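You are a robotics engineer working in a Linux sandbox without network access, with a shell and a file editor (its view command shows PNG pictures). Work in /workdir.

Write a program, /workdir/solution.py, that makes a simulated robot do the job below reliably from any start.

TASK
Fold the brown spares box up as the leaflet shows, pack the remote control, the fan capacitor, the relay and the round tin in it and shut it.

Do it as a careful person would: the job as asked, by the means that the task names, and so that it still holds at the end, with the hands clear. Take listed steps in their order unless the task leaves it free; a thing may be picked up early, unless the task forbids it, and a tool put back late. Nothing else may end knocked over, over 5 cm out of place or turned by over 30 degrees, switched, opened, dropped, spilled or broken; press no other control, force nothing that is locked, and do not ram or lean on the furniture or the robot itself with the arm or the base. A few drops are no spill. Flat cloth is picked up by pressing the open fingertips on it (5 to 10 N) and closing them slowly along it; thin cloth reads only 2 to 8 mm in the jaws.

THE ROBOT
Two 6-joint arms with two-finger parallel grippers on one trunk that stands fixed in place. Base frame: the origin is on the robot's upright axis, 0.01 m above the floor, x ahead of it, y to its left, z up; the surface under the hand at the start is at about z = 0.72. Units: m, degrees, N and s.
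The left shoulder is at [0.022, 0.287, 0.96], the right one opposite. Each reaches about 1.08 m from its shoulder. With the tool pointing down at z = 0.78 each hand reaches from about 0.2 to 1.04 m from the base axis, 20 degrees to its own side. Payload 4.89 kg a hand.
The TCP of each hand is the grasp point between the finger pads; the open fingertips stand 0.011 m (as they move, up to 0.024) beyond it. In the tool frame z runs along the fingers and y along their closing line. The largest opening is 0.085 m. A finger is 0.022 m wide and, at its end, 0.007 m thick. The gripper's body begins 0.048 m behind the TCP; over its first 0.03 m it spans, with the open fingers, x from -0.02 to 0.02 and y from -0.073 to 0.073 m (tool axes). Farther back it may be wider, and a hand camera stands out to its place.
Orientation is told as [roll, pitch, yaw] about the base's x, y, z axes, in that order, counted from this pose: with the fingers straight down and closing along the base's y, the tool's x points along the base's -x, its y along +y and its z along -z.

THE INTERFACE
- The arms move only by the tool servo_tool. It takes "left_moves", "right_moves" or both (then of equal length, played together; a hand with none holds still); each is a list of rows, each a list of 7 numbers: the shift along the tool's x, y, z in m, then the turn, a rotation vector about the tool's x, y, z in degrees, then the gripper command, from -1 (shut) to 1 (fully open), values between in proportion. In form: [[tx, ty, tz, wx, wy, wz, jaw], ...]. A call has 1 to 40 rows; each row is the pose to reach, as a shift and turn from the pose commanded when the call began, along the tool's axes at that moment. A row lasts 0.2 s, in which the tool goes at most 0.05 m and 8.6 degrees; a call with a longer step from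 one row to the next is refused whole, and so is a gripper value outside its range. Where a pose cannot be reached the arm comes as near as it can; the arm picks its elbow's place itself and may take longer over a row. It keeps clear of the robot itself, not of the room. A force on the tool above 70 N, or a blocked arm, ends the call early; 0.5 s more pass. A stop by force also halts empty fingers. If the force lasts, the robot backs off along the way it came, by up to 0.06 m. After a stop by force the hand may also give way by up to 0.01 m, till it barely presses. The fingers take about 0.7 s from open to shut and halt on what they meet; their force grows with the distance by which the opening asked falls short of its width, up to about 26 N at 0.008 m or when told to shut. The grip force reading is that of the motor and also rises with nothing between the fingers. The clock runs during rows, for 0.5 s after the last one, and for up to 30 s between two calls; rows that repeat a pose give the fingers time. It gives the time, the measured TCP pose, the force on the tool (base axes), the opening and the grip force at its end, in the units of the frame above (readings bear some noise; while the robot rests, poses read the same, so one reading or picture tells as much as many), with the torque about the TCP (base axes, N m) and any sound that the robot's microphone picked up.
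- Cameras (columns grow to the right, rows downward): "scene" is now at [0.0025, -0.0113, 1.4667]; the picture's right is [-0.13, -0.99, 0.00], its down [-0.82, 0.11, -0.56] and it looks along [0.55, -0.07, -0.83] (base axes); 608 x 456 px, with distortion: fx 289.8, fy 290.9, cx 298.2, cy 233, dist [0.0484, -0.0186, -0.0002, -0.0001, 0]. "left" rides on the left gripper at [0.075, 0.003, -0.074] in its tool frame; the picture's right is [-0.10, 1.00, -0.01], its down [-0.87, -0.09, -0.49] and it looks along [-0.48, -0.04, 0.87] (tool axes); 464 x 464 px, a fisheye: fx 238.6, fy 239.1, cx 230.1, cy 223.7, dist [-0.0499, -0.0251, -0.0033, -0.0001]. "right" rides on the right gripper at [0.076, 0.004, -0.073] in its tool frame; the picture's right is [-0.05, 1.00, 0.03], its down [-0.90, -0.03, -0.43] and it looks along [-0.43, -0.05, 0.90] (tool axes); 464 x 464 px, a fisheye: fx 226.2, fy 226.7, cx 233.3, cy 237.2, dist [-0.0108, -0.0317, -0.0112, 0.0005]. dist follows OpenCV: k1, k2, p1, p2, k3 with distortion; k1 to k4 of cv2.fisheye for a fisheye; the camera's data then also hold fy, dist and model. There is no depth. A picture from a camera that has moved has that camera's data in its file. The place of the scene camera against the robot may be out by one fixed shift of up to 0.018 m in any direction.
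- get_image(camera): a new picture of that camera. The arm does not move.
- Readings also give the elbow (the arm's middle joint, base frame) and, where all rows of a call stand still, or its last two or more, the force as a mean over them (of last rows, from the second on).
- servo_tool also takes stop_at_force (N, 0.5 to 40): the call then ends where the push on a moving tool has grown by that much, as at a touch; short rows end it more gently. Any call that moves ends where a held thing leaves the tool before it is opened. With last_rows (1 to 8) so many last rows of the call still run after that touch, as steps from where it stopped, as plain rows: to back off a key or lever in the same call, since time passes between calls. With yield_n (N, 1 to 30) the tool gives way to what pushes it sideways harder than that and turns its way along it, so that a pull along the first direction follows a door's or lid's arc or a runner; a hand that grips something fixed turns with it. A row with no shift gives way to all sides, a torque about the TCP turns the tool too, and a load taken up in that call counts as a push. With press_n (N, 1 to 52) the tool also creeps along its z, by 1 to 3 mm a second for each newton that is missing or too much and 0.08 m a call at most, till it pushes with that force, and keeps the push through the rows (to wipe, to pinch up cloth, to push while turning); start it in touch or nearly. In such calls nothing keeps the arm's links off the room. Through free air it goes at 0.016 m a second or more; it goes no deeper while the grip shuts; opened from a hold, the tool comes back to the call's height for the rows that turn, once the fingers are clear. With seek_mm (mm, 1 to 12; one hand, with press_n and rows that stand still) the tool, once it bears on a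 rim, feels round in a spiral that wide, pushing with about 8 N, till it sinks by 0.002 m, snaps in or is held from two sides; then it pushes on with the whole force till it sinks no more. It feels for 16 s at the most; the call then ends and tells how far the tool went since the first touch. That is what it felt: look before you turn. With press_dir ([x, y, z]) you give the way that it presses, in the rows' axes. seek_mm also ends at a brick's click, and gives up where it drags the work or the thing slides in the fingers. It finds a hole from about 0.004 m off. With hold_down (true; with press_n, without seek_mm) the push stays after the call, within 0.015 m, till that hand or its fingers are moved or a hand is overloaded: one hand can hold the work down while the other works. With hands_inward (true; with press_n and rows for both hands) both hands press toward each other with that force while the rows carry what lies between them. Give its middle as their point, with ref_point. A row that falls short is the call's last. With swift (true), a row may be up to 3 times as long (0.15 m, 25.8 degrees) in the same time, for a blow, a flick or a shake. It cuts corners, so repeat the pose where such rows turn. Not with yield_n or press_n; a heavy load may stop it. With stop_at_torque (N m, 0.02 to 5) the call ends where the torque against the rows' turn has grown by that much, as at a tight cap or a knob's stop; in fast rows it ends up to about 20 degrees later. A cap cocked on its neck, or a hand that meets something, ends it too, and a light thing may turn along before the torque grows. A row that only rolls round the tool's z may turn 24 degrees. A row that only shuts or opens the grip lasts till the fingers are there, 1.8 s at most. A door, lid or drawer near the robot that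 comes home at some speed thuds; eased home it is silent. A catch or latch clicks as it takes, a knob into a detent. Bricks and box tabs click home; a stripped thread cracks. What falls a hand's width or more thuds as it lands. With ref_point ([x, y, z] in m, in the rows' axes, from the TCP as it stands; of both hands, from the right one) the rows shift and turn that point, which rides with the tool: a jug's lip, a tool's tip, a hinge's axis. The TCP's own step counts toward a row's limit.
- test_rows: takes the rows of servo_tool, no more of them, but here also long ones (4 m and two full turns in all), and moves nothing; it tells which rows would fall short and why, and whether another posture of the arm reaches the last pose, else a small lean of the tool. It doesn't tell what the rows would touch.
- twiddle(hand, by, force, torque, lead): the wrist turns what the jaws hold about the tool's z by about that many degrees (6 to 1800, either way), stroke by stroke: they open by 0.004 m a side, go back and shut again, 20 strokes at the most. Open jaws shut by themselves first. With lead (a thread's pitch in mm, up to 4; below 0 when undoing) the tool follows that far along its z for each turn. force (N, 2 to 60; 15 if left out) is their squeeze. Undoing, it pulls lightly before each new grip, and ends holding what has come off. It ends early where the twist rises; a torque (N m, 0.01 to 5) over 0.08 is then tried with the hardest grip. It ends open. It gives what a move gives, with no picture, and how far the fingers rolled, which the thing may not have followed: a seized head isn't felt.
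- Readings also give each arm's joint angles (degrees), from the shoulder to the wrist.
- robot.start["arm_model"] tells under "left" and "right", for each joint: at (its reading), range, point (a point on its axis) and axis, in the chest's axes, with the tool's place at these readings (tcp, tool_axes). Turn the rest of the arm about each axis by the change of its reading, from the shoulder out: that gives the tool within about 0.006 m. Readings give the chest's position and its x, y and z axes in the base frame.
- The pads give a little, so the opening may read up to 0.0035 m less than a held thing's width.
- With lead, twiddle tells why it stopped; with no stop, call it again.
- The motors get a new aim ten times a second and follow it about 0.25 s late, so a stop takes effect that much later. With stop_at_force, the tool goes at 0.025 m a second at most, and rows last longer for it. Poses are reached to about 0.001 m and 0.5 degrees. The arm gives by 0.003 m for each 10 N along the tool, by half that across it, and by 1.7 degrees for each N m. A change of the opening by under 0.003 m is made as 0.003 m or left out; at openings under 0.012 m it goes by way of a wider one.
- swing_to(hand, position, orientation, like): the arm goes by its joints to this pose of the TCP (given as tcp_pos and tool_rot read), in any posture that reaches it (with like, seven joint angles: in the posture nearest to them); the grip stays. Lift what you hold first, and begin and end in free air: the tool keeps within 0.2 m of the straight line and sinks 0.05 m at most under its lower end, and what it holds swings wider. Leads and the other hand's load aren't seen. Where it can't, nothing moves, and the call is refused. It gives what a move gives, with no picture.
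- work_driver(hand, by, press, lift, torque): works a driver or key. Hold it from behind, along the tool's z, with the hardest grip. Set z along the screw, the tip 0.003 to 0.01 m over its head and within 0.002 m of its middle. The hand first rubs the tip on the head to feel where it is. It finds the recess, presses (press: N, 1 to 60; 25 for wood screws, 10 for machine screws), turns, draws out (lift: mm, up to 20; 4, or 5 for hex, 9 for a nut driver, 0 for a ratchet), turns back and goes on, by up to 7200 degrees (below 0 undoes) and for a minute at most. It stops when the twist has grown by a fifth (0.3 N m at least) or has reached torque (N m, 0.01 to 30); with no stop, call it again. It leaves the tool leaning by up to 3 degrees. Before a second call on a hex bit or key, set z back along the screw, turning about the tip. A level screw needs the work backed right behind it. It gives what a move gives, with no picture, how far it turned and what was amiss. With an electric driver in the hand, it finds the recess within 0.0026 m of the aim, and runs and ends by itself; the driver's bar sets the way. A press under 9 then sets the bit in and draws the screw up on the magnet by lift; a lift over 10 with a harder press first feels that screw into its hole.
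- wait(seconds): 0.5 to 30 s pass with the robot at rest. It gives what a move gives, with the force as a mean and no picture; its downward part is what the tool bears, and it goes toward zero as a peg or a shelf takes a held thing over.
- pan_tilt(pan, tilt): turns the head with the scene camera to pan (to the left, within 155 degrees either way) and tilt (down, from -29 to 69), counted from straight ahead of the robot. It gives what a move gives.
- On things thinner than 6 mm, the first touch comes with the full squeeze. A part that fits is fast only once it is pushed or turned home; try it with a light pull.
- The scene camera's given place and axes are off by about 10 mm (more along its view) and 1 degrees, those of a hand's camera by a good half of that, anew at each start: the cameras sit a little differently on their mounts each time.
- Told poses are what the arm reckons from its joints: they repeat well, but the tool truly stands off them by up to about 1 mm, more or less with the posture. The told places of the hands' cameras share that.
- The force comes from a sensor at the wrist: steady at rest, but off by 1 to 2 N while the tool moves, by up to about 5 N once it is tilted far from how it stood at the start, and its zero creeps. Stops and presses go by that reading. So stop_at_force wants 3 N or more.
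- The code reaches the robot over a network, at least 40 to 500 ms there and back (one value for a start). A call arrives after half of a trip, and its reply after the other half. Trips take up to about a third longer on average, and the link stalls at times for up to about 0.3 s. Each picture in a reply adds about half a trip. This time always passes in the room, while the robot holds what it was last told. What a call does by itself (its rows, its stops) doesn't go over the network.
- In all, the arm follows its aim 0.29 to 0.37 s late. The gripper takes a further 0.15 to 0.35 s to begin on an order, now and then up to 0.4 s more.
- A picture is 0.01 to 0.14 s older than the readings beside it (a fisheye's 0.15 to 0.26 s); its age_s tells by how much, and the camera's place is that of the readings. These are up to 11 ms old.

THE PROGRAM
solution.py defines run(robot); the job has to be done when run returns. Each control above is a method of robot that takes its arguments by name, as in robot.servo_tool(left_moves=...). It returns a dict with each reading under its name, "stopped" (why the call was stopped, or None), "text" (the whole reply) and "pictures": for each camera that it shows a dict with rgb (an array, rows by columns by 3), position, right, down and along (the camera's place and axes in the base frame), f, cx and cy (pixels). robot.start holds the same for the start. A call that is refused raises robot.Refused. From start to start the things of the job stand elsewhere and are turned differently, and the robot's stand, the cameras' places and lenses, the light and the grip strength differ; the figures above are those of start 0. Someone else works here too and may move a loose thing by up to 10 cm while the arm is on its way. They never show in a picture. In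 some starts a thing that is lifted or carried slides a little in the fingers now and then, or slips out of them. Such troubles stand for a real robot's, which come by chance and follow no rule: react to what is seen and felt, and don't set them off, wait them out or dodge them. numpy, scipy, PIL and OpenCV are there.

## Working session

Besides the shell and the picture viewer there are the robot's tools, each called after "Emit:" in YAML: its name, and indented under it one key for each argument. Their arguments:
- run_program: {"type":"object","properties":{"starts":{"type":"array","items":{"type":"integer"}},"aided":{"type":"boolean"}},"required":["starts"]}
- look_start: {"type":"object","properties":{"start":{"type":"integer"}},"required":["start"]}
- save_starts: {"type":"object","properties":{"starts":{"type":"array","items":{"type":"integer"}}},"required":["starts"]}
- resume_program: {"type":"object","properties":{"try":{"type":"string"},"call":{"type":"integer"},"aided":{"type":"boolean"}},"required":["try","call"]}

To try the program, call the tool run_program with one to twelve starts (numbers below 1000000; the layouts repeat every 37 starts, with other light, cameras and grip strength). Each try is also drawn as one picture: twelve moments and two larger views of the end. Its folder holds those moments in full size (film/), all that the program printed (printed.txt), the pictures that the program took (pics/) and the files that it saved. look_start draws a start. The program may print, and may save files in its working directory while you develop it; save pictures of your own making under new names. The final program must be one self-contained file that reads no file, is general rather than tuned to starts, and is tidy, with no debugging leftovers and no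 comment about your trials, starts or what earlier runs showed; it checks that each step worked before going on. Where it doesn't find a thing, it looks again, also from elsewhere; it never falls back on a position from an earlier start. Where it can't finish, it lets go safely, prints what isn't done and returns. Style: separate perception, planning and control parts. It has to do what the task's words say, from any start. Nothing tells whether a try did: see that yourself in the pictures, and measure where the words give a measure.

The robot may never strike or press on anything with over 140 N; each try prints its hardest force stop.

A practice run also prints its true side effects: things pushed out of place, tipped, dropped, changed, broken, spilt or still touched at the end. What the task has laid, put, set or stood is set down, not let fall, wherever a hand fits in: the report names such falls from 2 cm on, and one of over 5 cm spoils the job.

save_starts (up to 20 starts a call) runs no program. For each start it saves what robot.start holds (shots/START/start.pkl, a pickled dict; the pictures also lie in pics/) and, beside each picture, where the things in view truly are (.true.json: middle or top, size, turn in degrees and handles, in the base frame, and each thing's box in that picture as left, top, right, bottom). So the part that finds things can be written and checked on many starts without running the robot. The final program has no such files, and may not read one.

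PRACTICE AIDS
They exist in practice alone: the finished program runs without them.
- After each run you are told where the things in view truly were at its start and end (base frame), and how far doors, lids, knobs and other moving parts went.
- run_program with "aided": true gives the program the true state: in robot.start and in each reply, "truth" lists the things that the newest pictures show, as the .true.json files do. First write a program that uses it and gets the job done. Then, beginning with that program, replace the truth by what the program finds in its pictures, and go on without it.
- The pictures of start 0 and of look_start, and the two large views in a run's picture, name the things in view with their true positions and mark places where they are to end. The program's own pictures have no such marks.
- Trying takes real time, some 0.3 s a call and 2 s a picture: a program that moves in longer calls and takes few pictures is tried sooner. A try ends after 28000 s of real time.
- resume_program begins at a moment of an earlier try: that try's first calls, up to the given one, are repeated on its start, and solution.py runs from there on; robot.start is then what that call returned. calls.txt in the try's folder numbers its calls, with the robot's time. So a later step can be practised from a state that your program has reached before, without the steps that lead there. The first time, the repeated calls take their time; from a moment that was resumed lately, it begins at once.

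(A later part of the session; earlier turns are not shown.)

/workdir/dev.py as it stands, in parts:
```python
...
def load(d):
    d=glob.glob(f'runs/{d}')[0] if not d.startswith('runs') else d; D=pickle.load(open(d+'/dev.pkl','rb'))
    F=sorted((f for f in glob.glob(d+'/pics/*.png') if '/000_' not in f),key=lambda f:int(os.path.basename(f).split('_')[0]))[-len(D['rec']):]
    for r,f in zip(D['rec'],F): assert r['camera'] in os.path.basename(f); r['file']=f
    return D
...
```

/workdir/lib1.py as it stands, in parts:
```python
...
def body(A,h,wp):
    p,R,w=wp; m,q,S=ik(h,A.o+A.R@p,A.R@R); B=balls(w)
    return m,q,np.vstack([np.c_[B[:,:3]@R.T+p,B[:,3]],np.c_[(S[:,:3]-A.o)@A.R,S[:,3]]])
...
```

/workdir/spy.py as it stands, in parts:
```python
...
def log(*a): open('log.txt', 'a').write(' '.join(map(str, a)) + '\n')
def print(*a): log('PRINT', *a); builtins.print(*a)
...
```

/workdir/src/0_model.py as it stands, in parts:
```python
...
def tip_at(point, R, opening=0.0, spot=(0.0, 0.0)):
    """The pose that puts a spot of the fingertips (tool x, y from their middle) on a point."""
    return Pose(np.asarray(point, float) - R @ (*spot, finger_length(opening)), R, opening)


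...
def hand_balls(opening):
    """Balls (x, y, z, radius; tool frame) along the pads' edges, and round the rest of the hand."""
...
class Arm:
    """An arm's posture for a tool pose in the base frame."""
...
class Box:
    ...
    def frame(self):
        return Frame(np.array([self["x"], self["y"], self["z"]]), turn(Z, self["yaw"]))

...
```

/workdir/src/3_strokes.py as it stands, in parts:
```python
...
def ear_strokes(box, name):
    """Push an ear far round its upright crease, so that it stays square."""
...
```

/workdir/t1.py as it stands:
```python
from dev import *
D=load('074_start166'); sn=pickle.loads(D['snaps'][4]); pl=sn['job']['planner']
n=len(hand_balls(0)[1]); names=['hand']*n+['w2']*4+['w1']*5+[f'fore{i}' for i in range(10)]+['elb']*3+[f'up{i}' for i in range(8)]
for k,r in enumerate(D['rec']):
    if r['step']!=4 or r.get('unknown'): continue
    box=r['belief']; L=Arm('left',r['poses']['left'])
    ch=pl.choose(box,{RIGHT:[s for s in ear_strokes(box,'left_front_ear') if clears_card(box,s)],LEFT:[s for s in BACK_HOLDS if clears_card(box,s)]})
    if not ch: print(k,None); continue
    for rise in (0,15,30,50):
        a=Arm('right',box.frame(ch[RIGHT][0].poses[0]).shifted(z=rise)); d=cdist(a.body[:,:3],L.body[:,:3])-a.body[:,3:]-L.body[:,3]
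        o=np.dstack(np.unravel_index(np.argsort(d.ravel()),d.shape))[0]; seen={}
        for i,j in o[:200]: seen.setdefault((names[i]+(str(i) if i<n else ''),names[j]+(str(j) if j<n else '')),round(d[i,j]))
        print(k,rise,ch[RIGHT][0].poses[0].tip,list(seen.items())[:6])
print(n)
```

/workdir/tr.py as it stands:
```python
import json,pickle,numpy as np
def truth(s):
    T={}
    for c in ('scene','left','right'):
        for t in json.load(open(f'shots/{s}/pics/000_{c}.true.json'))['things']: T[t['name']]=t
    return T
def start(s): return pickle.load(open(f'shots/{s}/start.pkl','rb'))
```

Emit:
run_program:
  starts: [7,11,166,186,198,200,218,209]
  aided: true

```text
start 7: the program ran to its end; ended at 1356 s after 535 calls; force stops 0; side effects: none; picture: runs/075_start7/film.png
truly, at the start (base frame, m): brown spares box middle [0.446, 0.588, 0.736], turned -2.0 degrees; remote control middle [0.433, 0.22, 0.747], turned 50.0 degrees; brown spares box inside top [0.446, 0.589, 0.737], turned -2.0 degrees; fan capacitor middle [0.355, 0.193, 0.748], turned 171.0 degrees; relay middle [0.401, 0.156, 0.75], turned 140.0 degrees; round tin middle [0.464, 0.102, 0.748], turned -6.0 degrees; blue picking tray middle [0.427, 0.185, 0.74], turned 64.0 degrees; brown spares box left side middle [0.323, 0.591, 0.736], turned to 0.0 degrees (shut 90.0, open 0.0); brown spares box front wall middle [0.443, 0.489, 0.736], turned to -0.0 degrees (shut 90.0, open 0.0); brown spares box left front ear middle [0.32, 0.494, 0.736], turned to -0.0 degrees (shut 90.0, open 0.0); brown spares box wall top middle [0.442, 0.46, 0.736], turned to -0.0 degrees (shut 90.0, open 0.0); brown spares box inner wall middle [0.442, 0.43, 0.736], turned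 to -0.0 degrees (shut 90.0, open 0.0); brown spares box back wall middle [0.449, 0.686, 0.736], turned to -0.0 degrees (shut 90.0, open 0.0); brown spares box left back ear middle [0.326, 0.689, 0.736], turned to 0.0 degrees (shut 90.0, open 0.0); brown spares box right side middle [0.569, 0.584, 0.736], turned to 0.0 degrees (shut 90.0, open 0.0); brown spares box right front ear middle [0.566, 0.487, 0.736], turned to -0.0 degrees (shut 90.0, open 0.0)
truly, at the end (base frame, m): brown spares box middle [0.465, 0.528, 0.736], turned 28.0 degrees; remote control middle [0.448, 0.565, 0.746], turned 119.0 degrees; brown spares box inside top [0.464, 0.529, 0.737], turned 28.0 degrees; fan capacitor middle [0.481, 0.507, 0.747], turned -152.0 degrees; relay middle [0.42, 0.477, 0.749], turned 118.0 degrees; round tin middle [0.53, 0.537, 0.747], turned 53.0 degrees; blue picking tray middle [0.427, 0.185, 0.74], turned 64.0 degrees; blue shirt middle [0.702, 1.056, 0.782], its own corners (two of the hem, then the upper outer ends) [[0.705, 0.963, 0.743], [0.683, 1.068, 0.74], [0.826, 0.969, 0.75], [0.638, 0.991, 0.739]], the middle of its top edge [0.74, 1.165, 0.743], 12% lying open; brown spares box right back ear middle [0.492, 0.62, 0.763], turned to 89.5 degrees (shut 90.0, open 0.0)
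truly, parts that move: brown spares box left side turns from 90 (shut) to 0 (open) degrees: 0 at the start, 0 to 145.1 on the way, 89.4 at the end; brown spares box front wall turns from 90 (shut) to 0 (open) degrees: -0 at the start, -0 to 91.4 on the way, 89.5 at the end; brown spares box left front ear turns from 90 (shut) to 0 (open) degrees: -0 at the start, -24.7 to 144.4 on the way, 89.6 at the end; brown spares box wall top turns from 90 (shut) to 0 (open) degrees: -0 at the start, -0 to 89.8 on the way, 88 at the end; brown spares box inner wall turns from 90 (shut) to 0 (open) degrees: -0 at the start, -0 to 121.4 on the way, 91.3 at the end; brown spares box back wall turns from 90 (shut) to 0 (open) degrees: -0 at the start, -1.6 to 90.5 on the way, 87.7 at the end; brown spares box left back ear turns from 90 (shut) to 0 (open) degrees: 0 at the start, -24.7 to 153.6 on the way, 89.5 at the end; brown spares box right side turns from 90 (shut) to 0 (open) degrees: 0 at the start, 0 to 145.3 on the way, 89.4 at the end

start 11: the program ran to its end; ended at 1387 s after 646 calls; force stops 0; side effects: none; picture: runs/075_start11/film.png
truly, at the start (base frame, m): brown spares box middle [0.444, 0.523, 0.735], turned 15.0 degrees; remote control middle [0.447, 0.033, 0.747], turned 129.0 degrees; brown spares box inside top [0.444, 0.524, 0.737], turned 15.0 degrees; fan capacitor middle [0.459, 0.177, 0.748], turned -68.0 degrees; relay middle [0.399, 0.119, 0.749], turned 44.0 degrees; round tin middle [0.34, 0.107, 0.746], turned 94.0 degrees; brown spares box right side middle [0.563, 0.555, 0.735], turned to 0.0 degrees (shut 90.0, open 0.0); brown spares box right back ear middle [0.537, 0.649, 0.735], turned to 0.0 degrees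 (shut 90.0, open 0.0); brown spares box back wall middle [0.418, 0.617, 0.735], turned to -0.0 degrees (shut 90.0, open 0.0); blue picking tray middle [0.425, 0.091, 0.739], turned -54.0 degrees; brown spares box right front ear middle [0.589, 0.461, 0.735], turned to -0.0 degrees (shut 90.0, open 0.0); brown spares box front wall middle [0.47, 0.428, 0.735], turned to -0.0 degrees (shut 90.0, open 0.0); brown spares box wall top middle [0.478, 0.399, 0.735], turned to -0.0 degrees (shut 90.0, open 0.0); brown spares box right lid wing middle [0.501, 0.74, 0.735], turned to 0.0 degrees (shut 90.0, open 0.0); brown spares box lid middle [0.394, 0.707, 0.735], turned to 0.0 degrees (shut 90.0, open 0.0); brown spares box inner wall middle [0.486, 0.371, 0.735], turned to 0.0 degrees (shut 90.0, open 0.0)
truly, at the end (base frame, m): brown spares box middle [0.444, 0.522, 0.735], turned 31.0 degrees; remote control middle [0.425, 0.554, 0.746], turned 121.0 degrees; brown spares box inside top [0.443, 0.524, 0.737], turned 31.0 degrees; fan capacitor middle [0.457, 0.506, 0.747], turned 31.0 degrees; relay middle [0.4, 0.47, 0.749], turned 120.0 degrees; round tin middle [0.508, 0.533, 0.746], turned 154.0 degrees; blue picking tray middle [0.425, 0.091, 0.739], turned -54.0 degrees; brown spares box wall top middle [0.479, 0.463, 0.789], turned to 82.3 degrees (shut 90.0, open 0.0); brown spares box back wall middle [0.407, 0.585, 0.762], turned to 87.6 degrees (shut 90.0, open 0.0); brown spares box right back ear middle [0.467, 0.616, 0.762], turned to 89.5 degrees (shut 90.0, open 0.0); brown spares box front wall middle [0.48, 0.461, 0.762], turned to 89.5 degrees (shut 90.0, open 0.0); brown spares box inner wall middle [0.477, 0.467, 0.763], turned to 96.9 degrees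 (shut 90.0, open 0.0); brown spares box left back ear middle [0.351, 0.547, 0.762], turned to 89.5 degrees (shut 90.0, open 0.0); brown spares box lid flap middle [0.475, 0.471, 0.765], turned to 86.8 degrees (shut 90.0, open 0.0); brown spares box left side middle [0.361, 0.473, 0.762], turned to 89.7 degrees (shut 90.0, open 0.0); brown spares box left lid wing middle [0.363, 0.48, 0.768], turned to 92.5 degrees (shut 90.0, open 0.0)
truly, parts that move: brown spares box right side turns from 90 (shut) to 0 (open) degrees: 0 at the start, 0 to 146.2 on the way, 89.4 at the end; brown spares box right back ear turns from 90 (shut) to 0 (open) degrees: 0 at the start, -27.7 to 156.8 on the way, 89.5 at the end; brown spares box back wall turns from 90 (shut) to 0 (open) degrees: -0 at the start, -1.4 to 90.5 on the way, 87.6 at the end; brown spares box right front ear turns from 90 (shut) to 0 (open) degrees: -0 at the start, -27.8 to 144.3 on the way, 89.6 at the end; brown spares box front wall turns from 90 (shut) to 0 (open) degrees: -0 at the start, -0 to 92.1 on the way, 89.5 at the end; brown spares box wall top turns from 90 (shut) to 0 (open) degrees: -0 at the start, -0 to 90.7 on the way, 82.3 at the end; brown spares box right lid wing turns from 90 (shut) to 0 (open) degrees: 0 at the start, -0.2 to 158.5 on the way, 92.8 at the end; brown spares box lid turns from 90 (shut) to 0 (open) degrees: 0 at the start, -1.2 to 92.9 on the way, 92.9 at the end

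start 166: the program ran to its end; ended at 1595 s after 664 calls; force stops 0; side effects: none; picture: runs/075_start166/film.png
truly, at the start (base frame, m): brown spares box middle [0.371, 0.468, 0.733], turned -19.0 degrees; remote control middle [0.437, 0.073, 0.744], turned 128.0 degrees; brown spares box inside top [0.372, 0.47, 0.735], turned -19.0 degrees; fan capacitor middle [0.436, 0.168, 0.746], turned -117.0 degrees; relay middle [0.38, 0.129, 0.747], turned 130.0 degrees; round tin middle [0.329, 0.095, 0.745], turned -54.0 degrees; brown spares box right side middle [0.488, 0.428, 0.733], turned to 0.0 degrees (shut 90.0, open 0.0); brown spares box back wall middle [0.403, 0.561, 0.733], turned to -0.0 degrees (shut 90.0, open 0.0); brown spares box right back ear middle [0.519, 0.52, 0.733], turned to 0.0 degrees (shut 90.0, open 0.0); brown spares box front wall middle [0.339, 0.375, 0.733], turned to -0.0 degrees (shut 90.0, open 0.0); brown spares box right front ear middle [0.456, 0.336, 0.733], turned to -0.0 degrees (shut 90.0, open 0.0); brown spares box lid middle [0.434, 0.649, 0.733], turned to 0.0 degrees (shut 90.0, open 0.0); brown spares box wall top middle [0.329, 0.347, 0.733], turned to -0.0 degrees (shut 90.0, open 0.0); brown spares box right lid wing middle [0.541, 0.615, 0.733], turned to 0.0 degrees (shut 90.0, open 0.0); blue picking tray middle [0.418, 0.115, 0.738], turned -41.0 degrees; brown spares box left side middle [0.255, 0.508, 0.733], turned to 0.0 degrees (shut 90.0, open 0.0)
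truly, at the end (base frame, m): brown spares box middle [0.408, 0.454, 0.733], turned 12.0 degrees; remote control middle [0.399, 0.488, 0.743], turned -79.0 degrees; brown spares box inside top [0.408, 0.455, 0.735], turned 12.0 degrees; fan capacitor middle [0.418, 0.424, 0.744], turned -168.0 degrees; relay middle [0.358, 0.419, 0.745], turned -78.0 degrees; round tin middle [0.472, 0.443, 0.744], turned -14.0 degrees; washing basket middle [0.598, 1.054, 0.777], turned 3.0 degrees; brown spares box right back ear middle [0.461, 0.534, 0.76], turned to 89.5 degrees (shut 90.0, open 0.0); brown spares box back wall middle [0.394, 0.525, 0.76], turned to 87.6 degrees (shut 90.0, open 0.0); brown spares box left back ear middle [0.328, 0.507, 0.76], turned to 89.5 degrees (shut 90.0, open 0.0); blue picking tray middle [0.419, 0.115, 0.738], turned -41.0 degrees
truly, parts that move: brown spares box right side turns from 90 (shut) to 0 (open) degrees: 0 at the start, 0 to 145.4 on the way, 89.3 at the end; brown spares box back wall turns from 90 (shut) to 0 (open) degrees: -0 at the start, -1.4 to 90.5 on the way, 87.6 at the end; brown spares box right back ear turns from 90 (shut) to 0 (open) degrees: 0 at the start, -25.6 to 156.4 on the way, 89.5 at the end; brown spares box front wall turns from 90 (shut) to 0 (open) degrees: -0 at the start, -0 to 91.7 on the way, 89.6 at the end; brown spares box right front ear turns from 90 (shut) to 0 (open) degrees: -0 at the start, -25.6 to 145.1 on the way, 89.6 at the end; brown spares box lid turns from 90 (shut) to 0 (open) degrees: 0 at the start, -1.7 to 92.1 on the way, 92.1 at the end; brown spares box wall top turns from 90 (shut) to 0 (open) degrees: -0 at the start, -0.4 to 89 on the way, 79.4 at the end; brown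 spares box right lid wing turns from 90 (shut) to 0 (open) degrees: 0 at the start, 0 to 161.3 on the way, 94.6 at the end
fold in the left front ear: a pose was out of reach
fold in the left front ear: the right hand has no free way

start 186: the program ran to its end; ended at 1188 s after 571 calls; force stops 0; side effects: none; picture: runs/075_start186/film.png
truly, at the start (base frame, m): brown spares box middle [0.484, 0.466, 0.731], turned -2.0 degrees; remote control middle [0.447, 0.152, 0.742], turned 162.0 degrees; brown spares box inside top [0.485, 0.468, 0.733], turned -2.0 degrees; fan capacitor middle [0.537, 0.089, 0.744], turned 82.0 degrees; relay middle [0.529, 0.158, 0.746], turned 60.0 degrees; round tin middle [0.522, 0.218, 0.742], turned -110.0 degrees; brown spares box right back ear middle [0.611, 0.559, 0.731], turned to 0.0 degrees (shut 90.0, open 0.0); brown spares box back wall middle [0.488, 0.564, 0.731], turned to -0.0 degrees (shut 90.0, open 0.0); brown spares box right lid wing middle [0.604, 0.656, 0.731], turned to 0.0 degrees (shut 90.0, open 0.0); brown spares box right side middle [0.608, 0.461, 0.731], turned to 0.0 degrees (shut 90.0, open 0.0); brown spares box lid middle [0.492, 0.657, 0.731], turned to 0.0 degrees (shut 90.0, open 0.0); box leaflet middle [0.82, 0.473, 0.862], turned -81.0 degrees; brown spares box right front ear middle [0.603, 0.364, 0.731], turned to -0.0 degrees (shut 90.0, open 0.0); brown spares box lid flap middle [0.496, 0.746, 0.731], turned to 0.0 degrees (shut 90.0, open 0.0); brown spares box left back ear middle [0.365, 0.568, 0.731], turned to 0.0 degrees (shut 90.0, open 0.0); blue picking tray middle [0.505, 0.161, 0.736], turned 172.0 degrees
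truly, at the end (base frame, m): brown spares box middle [0.505, 0.466, 0.731], turned 12.0 degrees; remote control middle [0.498, 0.501, 0.741], turned -78.0 degrees; brown spares box inside top [0.504, 0.467, 0.733], turned 12.0 degrees; fan capacitor middle [0.513, 0.441, 0.743], turned -168.0 degrees; relay middle [0.447, 0.43, 0.745], turned 102.0 degrees; round tin middle [0.57, 0.457, 0.741], turned -67.0 degrees; blue picking tray middle [0.505, 0.161, 0.736], turned 172.0 degrees; brown spares box wall top middle [0.519, 0.399, 0.785], turned to 82.4 degrees (shut 90.0, open 0.0); brown spares box back wall middle [0.489, 0.537, 0.758], turned to 87.7 degrees (shut 90.0, open 0.0); brown spares box left back ear middle [0.424, 0.518, 0.758], turned to 89.5 degrees (shut 90.0, open 0.0); brown spares box right back ear middle [0.556, 0.547, 0.758], turned to 89.5 degrees (shut 90.0, open 0.0); brown spares box front wall middle [0.52, 0.396, 0.758], turned to 89.5 degrees (shut 90.0, open 0.0); brown spares box inner wall middle [0.519, 0.403, 0.759], turned to 96.7 degrees (shut 90.0, open 0.0); brown spares box lid flap middle [0.518, 0.407, 0.761], turned to 86.8 degrees (shut 90.0, open 0.0); brown spares box left side middle [0.41, 0.445, 0.758], turned to 89.4 degrees (shut 90.0, open 0.0); brown spares box left lid wing middle [0.414, 0.45, 0.763], turned to 91.2 degrees (shut 90.0, open 0.0)
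truly, parts that move: brown spares box right back ear turns from 90 (shut) to 0 (open) degrees: 0 at the start, -25.7 to 157.4 on the way, 89.5 at the end; brown spares box back wall turns from 90 (shut) to 0 (open) degrees: -0 at the start, -1.6 to 90.5 on the way, 87.7 at the end; brown spares box right lid wing turns from 90 (shut) to 0 (open) degrees: 0 at the start, 0 to 160.4 on the way, 93.8 at the end; brown spares box right side turns from 90 (shut) to 0 (open) degrees: 0 at the start, 0 to 145.5 on the way, 89.4 at the end; brown spares box lid turns from 90 (shut) to 0 (open) degrees: 0 at the start, -0.8 to 93 on the way, 93 at the end; brown spares box right front ear turns from 90 (shut) to 0 (open) degrees: -0 at the start, -25.7 to 144 on the way, 89.6 at the end; brown spares box lid flap turns from 90 (shut) to 0 (open) degrees: 0 at the start, 0 to 110.4 on the way, 86.8 at the end; brown spares box left back ear turns from 90 (shut) to 0 (open) degrees: 0 at the start, -24.6 to 158.2 on the way, 89.5 at the end

start 198: the program ran to its end; ended at 1198 s after 503 calls; force stops 0; side effects: none; picture: runs/075_start198/film.png
truly, at the start (base frame, m): brown spares box middle [0.783, 0.168, 0.732], turned -46.0 degrees; remote control middle [0.548, -0.114, 0.743], turned 41.0 degrees; brown spares box inside top [0.784, 0.169, 0.734], turned -46.0 degrees; fan capacitor middle [0.471, -0.115, 0.745], turned 27.0 degrees; relay middle [0.518, -0.173, 0.745], turned 171.0 degrees; round tin middle [0.552, -0.218, 0.744], turned 179.0 degrees; brown spares box left side middle [0.697, 0.257, 0.732], turned to 0.0 degrees (shut 90.0, open 0.0); brown spares box left back ear middle [0.768, 0.325, 0.732], turned to 0.0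 degrees (shut 90.0, open 0.0); brown spares box left front ear middle [0.627, 0.189, 0.732], turned to -0.0 degrees (shut 90.0, open 0.0); brown spares box back wall middle [0.854, 0.236, 0.732], turned to -0.0 degrees (shut 90.0, open 0.0); brown spares box front wall middle [0.712, 0.1, 0.732], turned to -0.0 degrees (shut 90.0, open 0.0); brown spares box left lid wing middle [0.845, 0.384, 0.732], turned to 0.0 degrees (shut 90.0, open 0.0); blue picking tray middle [0.534, -0.131, 0.737], turned 48.0 degrees; brown spares box wall top middle [0.69, 0.079, 0.732], turned to -0.0 degrees (shut 90.0, open 0.0); brown spares box inner wall middle [0.669, 0.059, 0.732], turned to -0.0 degrees (shut 90.0, open 0.0); brown spares box lid middle [0.921, 0.301, 0.732], turned to 0.0 degrees (shut 90.0, open 0.0)
truly, at the end (base frame, m): brown spares box middle [0.781, 0.166, 0.732], turned 14.0 degrees; remote control middle [0.775, 0.202, 0.742], turned 105.0 degrees; brown spares box inside top [0.781, 0.168, 0.734], turned 14.0 degrees; fan capacitor middle [0.79, 0.149, 0.744], turned 14.0 degrees; relay middle [0.726, 0.129, 0.744], turned 105.0 degrees; round tin middle [0.847, 0.16, 0.743], turned -154.0 degrees; blue picking tray middle [0.534, -0.131, 0.737], turned 48.0 degrees; brown spares box right back ear middle [0.83, 0.249, 0.759], turned to 89.6 degrees (shut 90.0, open 0.0); brown spares box back wall middle [0.764, 0.237, 0.759], turned to 87.7 degrees (shut 90.0, open 0.0); brown spares box right lid wing middle [0.867, 0.192, 0.764], turned to 98.9 degrees (shut 90.0, open 0.0); brown spares box left side middle [0.688, 0.143, 0.759], turned to 89.5 degrees (shut 90.0, open 0.0); brown spares box left lid wing middle [0.693, 0.149, 0.764], turned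 to 96.0 degrees (shut 90.0, open 0.0); brown spares box right side middle [0.875, 0.19, 0.759], turned to 89.5 degrees (shut 90.0, open 0.0); brown spares box lid middle [0.78, 0.173, 0.784], turned to 93.6 degrees (shut 90.0, open 0.0); brown spares box left back ear middle [0.7, 0.216, 0.759], turned to 89.6 degrees (shut 90.0, open 0.0); brown spares box wall top middle [0.798, 0.1, 0.786], turned to 83.4 degrees (shut 90.0, open 0.0)
truly, parts that move: brown spares box left side turns from 90 (shut) to 0 (open) degrees: 0 at the start, 0 to 144.4 on the way, 89.5 at the end; brown spares box left back ear turns from 90 (shut) to 0 (open) degrees: 0 at the start, -22.9 to 157.2 on the way, 89.6 at the end; brown spares box left front ear turns from 90 (shut) to 0 (open) degrees: -0 at the start, -23 to 145.8 on the way, 89.6 at the end; brown spares box back wall turns from 90 (shut) to 0 (open) degrees: -0 at the start, -1.7 to 90.5 on the way, 87.7 at the end; brown spares box front wall turns from 90 (shut) to 0 (open) degrees: -0 at the start, -0 to 92.9 on the way, 89.5 at the end; brown spares box left lid wing turns from 90 (shut) to 0 (open) degrees: 0 at the start, -0.2 to 162.6 on the way, 96 at the end; brown spares box wall top turns from 90 (shut) to 0 (open) degrees: -0 at the start, -0 to 89.7 on the way, 83.4 at the end; brown spares box inner wall turns from 90 (shut) to 0 (open) degrees: -0 at the start, -0 to 121.3 on the way, 95.7 at the end

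start 200: the program ran to its end; ended at 1224 s after 531 calls; force stops 0; side effects: none; picture: runs/075_start200/film.png
truly, at the start (base frame, m): brown spares box middle [0.754, 0.177, 0.74], turned -48.0 degrees; remote control middle [0.556, -0.106, 0.751], turned -131.0 degrees; brown spares box inside top [0.755, 0.178, 0.741], turned -48.0 degrees; fan capacitor middle [0.461, -0.119, 0.751], turned 154.0 degrees; relay middle [0.505, -0.165, 0.752], turned -95.0 degrees; round tin middle [0.538, -0.215, 0.751], turned -40.0 degrees; brown spares box left front ear middle [0.599, 0.204, 0.74], turned to -0.0 degrees (shut 90.0, open 0.0); brown spares box left side middle [0.672, 0.269, 0.74], turned to 0.0 degrees (shut 90.0, open 0.0); brown spares box front wall middle [0.68, 0.112, 0.74], turned to -0.0 degrees (shut 90.0, open 0.0); brown spares box wall top middle [0.658, 0.092, 0.74], turned to -0.0 degrees (shut 90.0, open 0.0); brown spares box inner wall middle [0.636, 0.072, 0.74], turned to -0.0 degrees (shut 90.0, open 0.0); brown spares box left back ear middle [0.745, 0.334, 0.74], turned to 0.0 degrees (shut 90.0, open 0.0); brown spares box back wall middle [0.827, 0.242, 0.74], turned to -0.0 degrees (shut 90.0, open 0.0); blue picking tray middle [0.527, -0.122, 0.744], turned 46.0 degrees; brown spares box right front ear middle [0.763, 0.02, 0.74], turned to -0.0 degrees (shut 90.0, open 0.0); box leaflet middle [0.915, -0.098, 0.871], turned -148.0 degrees
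truly, at the end (base frame, m): brown spares box middle [0.753, 0.178, 0.74], turned -18.0 degrees; remote control middle [0.766, 0.213, 0.75], turned -108.0 degrees; brown spares box inside top [0.753, 0.18, 0.741], turned -18.0 degrees; fan capacitor middle [0.748, 0.152, 0.75], turned 163.0 degrees; relay middle [0.693, 0.175, 0.751], turned -108.0 degrees; round tin middle [0.806, 0.138, 0.75], turned -43.0 degrees; blue picking tray middle [0.527, -0.122, 0.744], turned 46.0 degrees; brown spares box right back ear middle [0.838, 0.223, 0.766], turned to 89.5 degrees (shut 90.0, open 0.0); brown spares box back wall middle [0.775, 0.247, 0.766], turned to 87.6 degrees (shut 90.0, open 0.0); brown spares box left back ear middle [0.709, 0.264, 0.766], turned to 89.5 degrees (shut 90.0, open 0.0); brown spares box wall top middle [0.732, 0.113, 0.793], turned to 82.8 degrees (shut 90.0, open 0.0); brown spares box lid middle [0.755, 0.185, 0.792], turned to 92.6 degrees (shut 90.0, open 0.0); blue shirt middle [1.237, 0.42, 0.785], its own corners (two of the hem, then the upper outer ends) [[1.181, 0.343, 0.745], [1.229, 0.44, 0.743], [1.282, 0.275, 0.754], [1.146, 0.406, 0.743]], the middle of its top edge [1.333, 0.482, 0.747], 12% lying open; brown spares box left side middle [0.661, 0.208, 0.766], turned to 89.3 degrees (shut 90.0, open 0.0); brown spares box left lid wing middle [0.666, 0.21, 0.772], turned to 89.6 degrees (shut 90.0, open 0.0); brown spares box right lid wing middle [0.841, 0.154, 0.772], turned to 93.3 degrees (shut 90.0, open 0.0)
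truly, parts that move: brown spares box left front ear turns from 90 (shut) to 0 (open) degrees: -0 at the start, -23.7 to 145.3 on the way, 89.6 at the end; brown spares box left side turns from 90 (shut) to 0 (open) degrees: 0 at the start, 0 to 144.7 on the way, 89.3 at the end; brown spares box front wall turns from 90 (shut) to 0 (open) degrees: -0 at the start, -0 to 92.8 on the way, 89.5 at the end; brown spares box wall top turns from 90 (shut) to 0 (open) degrees: -0 at the start, -0 to 89.7 on the way, 82.8 at the end; brown spares box inner wall turns from 90 (shut) to 0 (open) degrees: -0 at the start, -0 to 121.1 on the way, 96.4 at the end; brown spares box left back ear turns from 90 (shut) to 0 (open) degrees: 0 at the start, -23.7 to 158.4 on the way, 89.5 at the end; brown spares box back wall turns from 90 (shut) to 0 (open) degrees: -0 at the start, -1.6 to 90.5 on the way, 87.6 at the end; brown spares box right front ear turns from 90 (shut) to 0 (open) degrees: -0 at the start, -24.6 to 145.6 on the way, 89.6 at the end
pack the relay: the relay isn't where it was

start 218: the program ran to its end; ended at 1191 s after 547 calls; force stops 0; side effects: none; picture: runs/075_start218/film.png
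truly, at the start (base frame, m): brown spares box middle [0.507, 0.468, 0.74], turned 1.0 degrees; remote control middle [0.444, 0.112, 0.752], turned 75.0 degrees; brown spares box inside top [0.507, 0.47, 0.742], turned 1.0 degrees; fan capacitor middle [0.538, 0.185, 0.752], turned -69.0 degrees; relay middle [0.454, 0.191, 0.754], turned 153.0 degrees; round tin middle [0.402, 0.243, 0.752], turned 103.0 degrees; blue picking tray middle [0.458, 0.17, 0.745], turned -101.0 degrees; brown spares box left side middle [0.384, 0.467, 0.74], turned to 0.0 degrees (shut 90.0, open 0.0); brown spares box left back ear middle [0.383, 0.564, 0.74], turned to 0.0 degrees (shut 90.0, open 0.0); brown spares box back wall middle [0.506, 0.566, 0.74], turned to -0.0 degrees (shut 90.0, open 0.0); brown spares box left front ear middle [0.386, 0.369, 0.74], turned to -0.0 degrees (shut 90.0, open 0.0); brown spares box left lid wing middle [0.393, 0.661, 0.74], turned to 0.0 degrees (shut 90.0, open 0.0); brown spares box front wall middle [0.509, 0.37, 0.74], turned to -0.0 degrees (shut 90.0, open 0.0); brown spares box lid middle [0.505, 0.659, 0.74], turned to 0.0 degrees (shut 90.0, open 0.0); brown spares box wall top middle [0.509, 0.34, 0.74], turned to -0.0 degrees (shut 90.0, open 0.0); brown spares box inner wall middle [0.509, 0.311, 0.74], turned to -0.0 degrees (shut 90.0, open 0.0)
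truly, at the end (base frame, m): brown spares box middle [0.509, 0.465, 0.74], turned 16.0 degrees; remote control middle [0.499, 0.505, 0.751], turned 106.0 degrees; brown spares box inside top [0.508, 0.467, 0.742], turned 16.0 degrees; fan capacitor middle [0.519, 0.447, 0.751], turned 16.0 degrees; relay middle [0.462, 0.429, 0.752], turned -74.0 degrees; round tin middle [0.573, 0.461, 0.751], turned 150.0 degrees; blue picking tray middle [0.458, 0.17, 0.745], turned -101.0 degrees; brown spares box wall top middle [0.528, 0.399, 0.794], turned to 84.3 degrees (shut 90.0, open 0.0); brown spares box back wall middle [0.489, 0.535, 0.767], turned to 87.6 degrees (shut 90.0, open 0.0); brown spares box front wall middle [0.529, 0.396, 0.767], turned to 89.5 degrees (shut 90.0, open 0.0); brown spares box right back ear middle [0.555, 0.549, 0.767], turned to 89.5 degrees (shut 90.0, open 0.0); brown spares box inner wall middle [0.527, 0.403, 0.768], turned to 94.9 degrees (shut 90.0, open 0.0); brown spares box lid flap middle [0.526, 0.407, 0.77], turned to 87.0 degrees (shut 90.0, open 0.0); brown spares box left back ear middle [0.425, 0.512, 0.767], turned to 89.5 degrees (shut 90.0, open 0.0); blue shirt middle [0.746, 0.981, 0.786], its own corners (two of the hem, then the upper outer ends) [[0.75, 0.887, 0.746], [0.728, 0.993, 0.744], [0.871, 0.895, 0.755], [0.683, 0.915, 0.744]], the middle of its top edge [0.783, 1.09, 0.747], 12% lying open; brown spares box left side middle [0.416, 0.438, 0.767], turned to 89.3 degrees (shut 90.0, open 0.0)
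truly, parts that move: brown spares box left side turns from 90 (shut) to 0 (open) degrees: 0 at the start, 0 to 144.6 on the way, 89.3 at the end; brown spares box left back ear turns from 90 (shut) to 0 (open) degrees: 0 at the start, -23.3 to 154.7 on the way, 89.5 at the end; brown spares box back wall turns from 90 (shut) to 0 (open) degrees: -0 at the start, -1.6 to 90.5 on the way, 87.6 at the end; brown spares box left front ear turns from 90 (shut) to 0 (open) degrees: -0 at the start, -23.3 to 144.8 on the way, 89.6 at the end; brown spares box left lid wing turns from 90 (shut) to 0 (open) degrees: 0 at the start, 0 to 155.7 on the way, 91.3 at the end; brown spares box front wall turns from 90 (shut) to 0 (open) degrees: -0 at the start, -0 to 92.9 on the way, 89.5 at the end; brown spares box lid turns from 90 (shut) to 0 (open) degrees: 0 at the start, -1.2 to 92.7 on the way, 92.7 at the end; brown spares box wall top turns from 90 (shut) to 0 (open) degrees: -0 at the start, -0 to 89.9 on the way, 84.3 at the end
pack the remote control: the remote control isn't where it was

start 209: the program ran to its end; ended at 1228 s after 505 calls; force stops 0; side effects: none; picture: runs/075_start209/film.png
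truly, at the start (base frame, m): brown spares box middle [0.756, 0.2, 0.739], turned -48.0 degrees; remote control middle [0.555, -0.108, 0.75], turned 156.0 degrees; brown spares box inside top [0.757, 0.201, 0.74], turned -48.0 degrees; fan capacitor middle [0.532, -0.02, 0.751], turned -92.0 degrees; relay middle [0.472, -0.054, 0.751], turned -6.0 degrees; round tin middle [0.478, -0.133, 0.75], turned -175.0 degrees; brown spares box left side middle [0.673, 0.291, 0.739], turned to 0.0 degrees (shut 90.0, open 0.0); brown spares box left back ear middle [0.745, 0.356, 0.739], turned to 0.0 degrees (shut 90.0, open 0.0); brown spares box left front ear middle [0.601, 0.225, 0.739], turned to -0.0 degrees (shut 90.0, open 0.0); blue picking tray middle [0.518, -0.092, 0.743], turned -24.0 degrees; brown spares box back wall middle [0.828, 0.266, 0.739], turned to -0.0 degrees (shut 90.0, open 0.0); brown spares box front wall middle [0.683, 0.134, 0.739], turned to -0.0 degrees (shut 90.0, open 0.0); brown spares box wall top middle [0.661, 0.113, 0.739], turned to -0.0 degrees (shut 90.0, open 0.0); brown spares box left lid wing middle [0.824, 0.414, 0.739], turned to 0.0 degrees (shut 90.0, open 0.0); brown spares box inner wall middle [0.639, 0.094, 0.739], turned to -0.0 degrees (shut 90.0, open 0.0); brown spares box lid middle [0.897, 0.329, 0.739], turned to 0.0 degrees (shut 90.0, open 0.0)
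truly, at the end (base frame, m): brown spares box middle [0.741, 0.185, 0.739], turned -2.0 degrees; remote control middle [0.742, 0.22, 0.75], turned 89.0 degrees; brown spares box inside top [0.741, 0.187, 0.74], turned -2.0 degrees; fan capacitor middle [0.742, 0.166, 0.751], turned -2.0 degrees; relay middle [0.683, 0.164, 0.75], turned -92.0 degrees; round tin middle [0.804, 0.161, 0.75], turned -160.0 degrees; blue picking tray middle [0.518, -0.092, 0.743], turned -24.0 degrees; brown spares box right back ear middle [0.811, 0.251, 0.766], turned to 89.5 degrees (shut 90.0, open 0.0); brown spares box left side middle [0.644, 0.189, 0.765], turned to 89.4 degrees (shut 90.0, open 0.0); brown spares box left lid wing middle [0.65, 0.192, 0.771], turned to 93.8 degrees (shut 90.0, open 0.0); brown spares box back wall middle [0.743, 0.258, 0.765], turned to 87.7 degrees (shut 90.0, open 0.0); brown spares box wall top middle [0.738, 0.117, 0.792], turned to 83.0 degrees (shut 90.0, open 0.0); brown spares box right lid wing middle [0.831, 0.186, 0.771], turned to 94.9 degrees (shut 90.0, open 0.0); brown spares box front wall middle [0.738, 0.113, 0.765], turned to 89.5 degrees (shut 90.0, open 0.0); blue shirt middle [1.241, 0.413, 0.785], its own corners (two of the hem, then the upper outer ends) [[1.182, 0.34, 0.745], [1.235, 0.434, 0.743], [1.279, 0.266, 0.753], [1.15, 0.404, 0.742]], the middle of its top edge [1.34, 0.471, 0.746], 12% lying open; brown spares box inner wall middle [0.738, 0.12, 0.766], turned to 96.2 degrees (shut 90.0, open 0.0)
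truly, parts that move: brown spares box left side turns from 90 (shut) to 0 (open) degrees: 0 at the start, 0 to 144.5 on the way, 89.4 at the end; brown spares box left back ear turns from 90 (shut) to 0 (open) degrees: 0 at the start, -23.2 to 159.6 on the way, 89.6 at the end; brown spares box left front ear turns from 90 (shut) to 0 (open) degrees: -0 at the start, -23.3 to 143.4 on the way, 89.6 at the end; brown spares box back wall turns from 90 (shut) to 0 (open) degrees: -0 at the start, -1.6 to 90.5 on the way, 87.7 at the end; brown spares box front wall turns from 90 (shut) to 0 (open) degrees: -0 at the start, -0 to 92.8 on the way, 89.5 at the end; brown spares box wall top turns from 90 (shut) to 0 (open) degrees: -0 at the start, -0 to 89.5 on the way, 83 at the end; brown spares box left lid wing turns from 90 (shut) to 0 (open) degrees: 0 at the start, 0 to 159.5 on the way, 93.8 at the end; brown spares box inner wall turns from 90 (shut) to 0 (open) degrees: -0 at the start, -0 to 121.4 on the way, 96.2 at the end
```

```bash
cd /workdir && cat > chk <<'E'
#!/bin/bash
for f in runs/$1*/log.txt; do echo "== $(basename $(dirname $f)) $(grep -o 'ALL DONE.*' $f) LID=$(grep -o ' LID=[0-9]* ' $f | tail -1) maxtilt=$(grep -o '\(control\|capacitor\|relay\|tin\)([^)]*)-\?[0-9]*/[0-9]*' $f | sed 's/.*\///' | sort -n | tail -1)"; grep '!!' $f | grep -v 'heard: click\|held thing left\|as much as was asked' | cut -c1-200 | head -${2:-4}; grep 'PRINT\|CRASH' $f; done
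E
chmod +x chk; ./chk 075; for s in 200 7; do ./L 075_start$s 17 17 | cut -c1-190 | head -12; done
```

```text
== 075_start11 ALL DONE t=1380/1997 LID= LID=93  maxtilt=0
== 075_start166 ALL DONE t=1588/2214 LID= LID=92  maxtilt=1
  179 R(-127.6 -93.1 65.5) !! right hand out of reach, approached as far as the arm can: row 10 (row 10: the arm would meet the other arm; short by 0.011 m and 0.0 degrees)
  182 R(-127.5 -108.3 100.9)w7.9 !! right hand out of reach, approached as far as the arm can: row 6 (row 6: the arm would meet the other arm; short by 0.009 m and 0.0 degrees)
  183 L(-0.7 44.8 3.3)F(0.0 -0.3 10.6) press_n=2 !! left hand out of reach, approached as far as the arm can: row 2 (row 2: the arm would meet the robot's body; short by 0.0 m and 0.0 degrees)
PRINT fold in the left front ear: a pose was out of reach
PRINT fold in the left front ear: the right hand has no free way
== 075_start186 ALL DONE t=1182/1740 LID= LID=93  maxtilt=1
== 075_start198 ALL DONE t=1192/1777 LID= LID=93  maxtilt=0
== 075_start200 ALL DONE t=1216/1765 LID= LID=92  maxtilt=0
PRINT pack the relay: the relay isn't where it was
== 075_start209 ALL DONE t=1220/1759 LID= LID=93  maxtilt=0
== 075_start218 ALL DONE t=1184/1714 LID= LID=92  maxtilt=0
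PRINT pack the remote control: the remote control isn't where it was
== 075_start7 ALL DONE t=1348/1959 LID= LID=93  maxtilt=0
STEP 17 shut the box call=487 t=1119/1651
  488 L(37.7 144.0 278.9)w85.1 
  489 L(215.6 262.1 265.5) 
  490 R(-361.6 -115.6 264.7) 
  491 R(-85.5 -77.5 124.5)w30.0 
  492 R(0.8 -65.4 80.3)w30.0 
  493 R(0.4 -65.6 31.9)w30.0 
  494 R(0.4 -65.6 32.0)w30.0 
  495 R(0.9 -68.2 31.1)w9.6 IW=96 control(1.9 36.8 11.8)-90/0 capacitor(4.0 -27.0 11.8)-180/0 relay(-55.2 -21.9 12.8)-90/0 tin(63.3 -21.8 11.8)-25/0 
  496 R(0.6 -68.3 31.3)w9.6 moved(-0.4 -1.1 -29.8) control(1.6 37.5 12.8)-90/0 capacitor(3.1 -26.1 12.8)180/0 relay(-56.0 -22.0 13.8)-90/0 tin(62.6 -21.7 11.8)-25/0 
  497 R(0.9 -68.5 32.1)w30.3 
  498 R(0.8 -68.5 46.9)w30.3 
STEP 17 shut the box call=504 t=1278/1866
  505 L(119.9 150.0 242.9)w85.1 
  506 L(120.9 147.6 241.8)w85.1 
 LOOK44 err(0.7 -0.6 -0.4 0.1) 
  509 R(-330.6 -376.7 265.8) 
  510 R(-0.1 -114.5 78.2)w70.0 
  511 R(2.1 -113.1 37.0)w70.0 
  512 R(1.2 -81.5 37.4)w70.0 
  513 L(122.0 148.0 243.1)w85.1 
  514 L(1.2 262.6 80.6)w19.9F(1.8 3.6 4.7) 
  515 L(0.2 262.7 74.7)w19.9F(1.3 4.4 4.2) 
  516 L(0.1 218.0 74.6)w19.9F(1.8 3.7 4.3) 
```

```bash
cd /workdir && ./L 075_start166 4 4 | cut -c1-190 | head -60; sed -i "s/074_start166/075_start166/" t1.py; python3 t1.py | cut -c1-200
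```

```text
STEP 4 fold in the left front ear call=155 t=389/609
  156 L(-0.1 44.5 7.2) press_n=2 
  157 L(-0.1 44.4 22.0) 
  158 R(58.1 -109.4 127.4)w85.2 
  159 R(73.2 -573.0 266.1) 
  160 L(-0.1 44.3 80.4) 
  161 L(95.4 -1.1 81.0)w30.0 
  162 L(96.8 -0.3 8.0)w30.0 
  163 L(96.7 -0.4 8.1)w30.0 
  164 L(96.6 0.0 7.3)w2.9 RS=90 
  165 L(96.2 -0.4 7.3)w2.9 moved(19.4 6.0 45.2) 
  166 L(96.1 -0.4 8.0)w30.0 RS=87 
  167 L(96.2 -0.4 23.1)w30.0 
  168 L(96.8 -0.3 80.0)w30.0 
  169 L(-0.1 44.5 80.5) 
  170 L(-0.9 45.3 9.8) 
  171 L(-1.0 45.2 10.0) 
  172 L(-0.8 44.7 3.7)F(-1.9 -0.0 7.6) press_n=12.0 
  173 L(-0.6 44.9 2.7)F(-4.7 -2.3 29.3) press_n=30 
  174 R(-372.3 -447.0 266.1) 
  175 R(4.3 -83.8 147.4)w85.2 
 LOOK16 err(-1.0 -0.2 0.6 0.0) 
  178 R(4.2 -84.0 147.4)w85.2 
  179 R(-127.6 -93.1 65.5) !! right hand out of reach, approached as far as the arm can: row 10 (row 10: the arm would meet the other arm; short by 0.011 m and 0.0 degrees)
PRINT fold in the left front ear: a pose was out of reach
  180 R(-127.0 -94.3 68.5) 
  181 R(-127.5 -94.5 68.6)w7.9 
  182 R(-127.5 -108.3 100.9)w7.9 !! right hand out of reach, approached as far as the arm can: row 6 (row 6: the arm would meet the other arm; short by 0.009 m and 0.0 degrees)
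  183 L(-0.7 44.8 3.3)F(0.0 -0.3 10.6) press_n=2 !! left hand out of reach, approached as far as the arm can: row 2 (row 2: the arm would meet the robot's body; short by 0.0 m and 0.0 degree
  184 Fl(-1.8 0.8 2.1) R(-127.0 -107.7 100.5)w7.9 
  185 R(-372.8 -444.7 266.4) 
  186 L(-1.7 44.5 82.1) 
  187 L(95.0 -0.9 81.1)w30.0 
  188 L(95.6 -0.0 8.0)w30.0 
  189 L(95.6 -0.0 8.1)w30.0 
  190 L(96.6 0.6 7.3)w3.2 RS=90 
  191 L(96.3 -0.2 7.3)w2.9 moved(-10.4 -17.4 0.0) 
  192 L(96.5 -0.3 7.2)w2.9 press_n=2 
  193 L(96.2 -0.1 7.0)w30.0 RS=87 
  194 L(96.5 -0.3 22.6)w30.0 
  195 L(95.7 -0.2 80.4)w30.0 
  196 L(-0.5 44.7 79.8) 
  197 L(-1.0 44.5 8.5) 
  198 L(-1.0 44.5 8.7) 
  199 L(-0.2 44.4 2.6)F(-3.1 -1.2 11.0) press_n=12.0 
  200 L(-0.3 44.6 2.2)F(-6.4 -2.8 30.5) press_n=30 
  201 R(-361.7 -426.7 266.7) 
  202 R(-50.3 -137.7 184.9)w85.2 
 LOOK17 err(-1.1 -0.3 0.6 -0.3) 
PRINT fold in the left front ear: the right hand has no free way
  205 L(-0.5 44.4 3.1)F(-0.3 0.2 3.7) press_n=2 
  206 L(-0.8 44.3 17.5) 
  207 R(-49.8 -136.8 184.9)w85.2 
  208 R(-363.1 -427.5 264.6) 
  209 L(0.0 43.1 80.4) 
  210 L(95.5 -1.5 80.6)w30.0 
  211 L(96.3 -1.5 7.8)w30.0 
  212 L(96.3 -1.5 7.9)w30.0 
  213 L(96.3 -1.1 7.1)w2.9 RS=90 
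  214 L(96.1 -1.0 7.1)w3.2 moved(0.3 0.4 15.0) Traceback (most recent call last):
  File "/workdir/t1.py", line 12, in <module>
    for i,j in o[:200]: seen.setdefault((names[i]+(str(i) if i<n else ''),names[j]+(str(j) if j<n else '')),round(d[i,j]))
                                                                          ~~~~~^^^
IndexError: list index out of range
```

```bash
cd /workdir && cat > t1.py <<'E'
from dev import *
n=len(hand_balls(0)[1]); names=[f'hand{i}' for i in range(n)]+[f'w2_{i}' for i in range(4)]+[f'w1_{i}' for i in range(5)]+[f'fore{i}' for i in range(10)]+['elb']*3+[f'up{i}' for i in range(8)]+['F','S']
for run,k,tips in (('074_start166',15,[(-111.6,-95.1,73.8)]),('074_start166',16,[(-125.5,-93,66.1)]),('075_start166',16,[(-127.6,-93.1,65.5),(-127.5,-108.3,100.9)])):
    D=load(run); r=D['rec'][k]; box=r['true']; L=Arm('left',r['poses']['left'])
    for tip in tips:
      for s in list(ear_strokes(box,'left_front_ear'))[:3]:
        a=Arm('right',box.frame(tip_at(tip,s[0].poses[0].R))); d=cdist(a.body[:,:3],L.body[:,:3])-a.body[:,3:]-L.body[:,3]
        o=np.dstack(np.unravel_index(np.argsort(d.ravel()),d.shape))[0]
        print(run,k,round(a.roll),[(names[i],names[j],round(d[i,j])) for i,j in o[:6]], a.body[o[0][0]], L.body[o[0][1]])
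print(hand_balls(0)[1][44:])
E
python3 t1.py | cut -c1-260
```

```text
074_start166 15 140 [('hand43', 'S', 7), ('hand54', 'S', 9), ('hand48', 'S', 10), ('hand47', 'S', 11), ('hand32', 'S', 14), ('hand49', 'S', 15)] [254.9 328.9 887.7   6.5] [174.6 343.  960.   96. ]
074_start166 15 125 [('hand54', 'S', -11), ('hand54', 'up7', -1), ('hand55', 'S', 4), ('hand56', 'S', 4), ('hand48', 'S', 10), ('hand47', 'S', 11)] [271.  386.6 935.9  24. ] [174.6 343.  960.   96. ]
074_start166 15 110 [('hand54', 'S', -30), ('hand54', 'up7', -20), ('hand55', 'S', -16), ('hand56', 'S', -8), ('hand55', 'up7', -6), ('hand56', 'up7', 2)] [254.3 374.2 931.7  24. ] [174.6 343.  960.   96. ]
074_start166 16 141 [('hand54', 'S', -2), ('hand48', 'S', 4), ('hand47', 'S', 6), ('hand43', 'S', 6), ('hand54', 'up7', 8), ('hand56', 'S', 8)] [270.8 374.  930.3  24. ] [165.2 330.7 960.   96. ]
074_start166 16 126 [('hand54', 'S', -22), ('hand54', 'up7', -12), ('hand55', 'S', -7), ('hand56', 'S', -6), ('hand55', 'up7', 3), ('hand48', 'S', 4)] [251.3 365.8 928.2  24. ] [165.2 330.7 960.   96. ]
074_start166 16 111 [('hand54', 'S', -39), ('hand54', 'up7', -29), ('hand55', 'S', -26), ('hand56', 'S', -17), ('hand55', 'up7', -16), ('hand56', 'up7', -7)] [234.6 353.5 924.   24. ] [165.2 330.7 960.   96. ]
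075_start166 16 141 [('hand48', 'S', 6), ('hand49', 'S', 8), ('hand47', 'S', 8), ('hand43', 'S', 9), ('hand54', 'S', 12), ('hand48', 'up7', 16)] [300.7 302.4 935.6  40. ] [163.7 329.  960.   96. ]
075_start166 16 126 [('hand54', 'S', -8), ('hand54', 'up7', 2), ('hand56', 'S', 4), ('hand48', 'S', 6), ('hand55', 'S', 7), ('hand49', 'S', 8)] [256.3 383.4 927.6  24. ] [163.7 329.  960.   96. ]
075_start166 16 111 [('hand54', 'S', -26), ('hand54', 'up7', -16), ('hand55', 'S', -13), ('hand56', 'S', -9), ('hand55', 'up7', -3), ('hand56', 'up7', 1)] [239.5 371.  923.4  24. ] [163.7 329.  960.   96. ]
075_start166 16 140 [('hand43', 'S', -9), ('hand32', 'S', -1), ('hand42', 'S', 0), ('hand43', 'up7', 1), ('hand54', 'S', 5), ('hand47', 'S', 6)] [243.2 310.7 914.8   6.5] [163.7 329.  960.   96. ]
075_start166 16 125 [('hand54', 'S', -17), ('hand54', 'up6', -7), ('hand54', 'up7', -7), ('hand43', 'S', -1), ('hand55', 'S', -1), ('hand56', 'S', 3)] [259.2 368.4 963.   24. ] [163.7 329.  960.   96. ]
075_start166 16 110 [('hand54', 'S', -37), ('hand54', 'up7', -27), ('hand55', 'S', -22), ('hand54', 'up6', -20), ('hand55', 'up7', -12), ('hand55', 'up6', -11)] [242.4 356.1 958.8  24. ] [163.7 329.  960.   96. ]
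[[   0.   -20.   -68.    20. ]
 [   0.     0.   -68.    20. ]
 [   0.    20.   -68.    20. ]
 [   0.     0.  -100.    40. ]
 [   0.     0.  -128.3   40. ]
 [   0.     0.  -156.7   40. ]
 [   0.     0.  -185.    40. ]
 [   0.     0.  -213.3   40. ]
 [   0.     0.  -241.7   40. ]
 [   0.     0.  -270.    40. ]
 [  81.    -8.   -84.    24. ]
 [  81.     8.   -84.    24. ]
 [  55.     0.  -105.    18. ]
 [ -42.     0.  -122.    14. ]
 [ -42.     0.  -140.    14. ]
 [ -42.     0.  -158.    14. ]]
```

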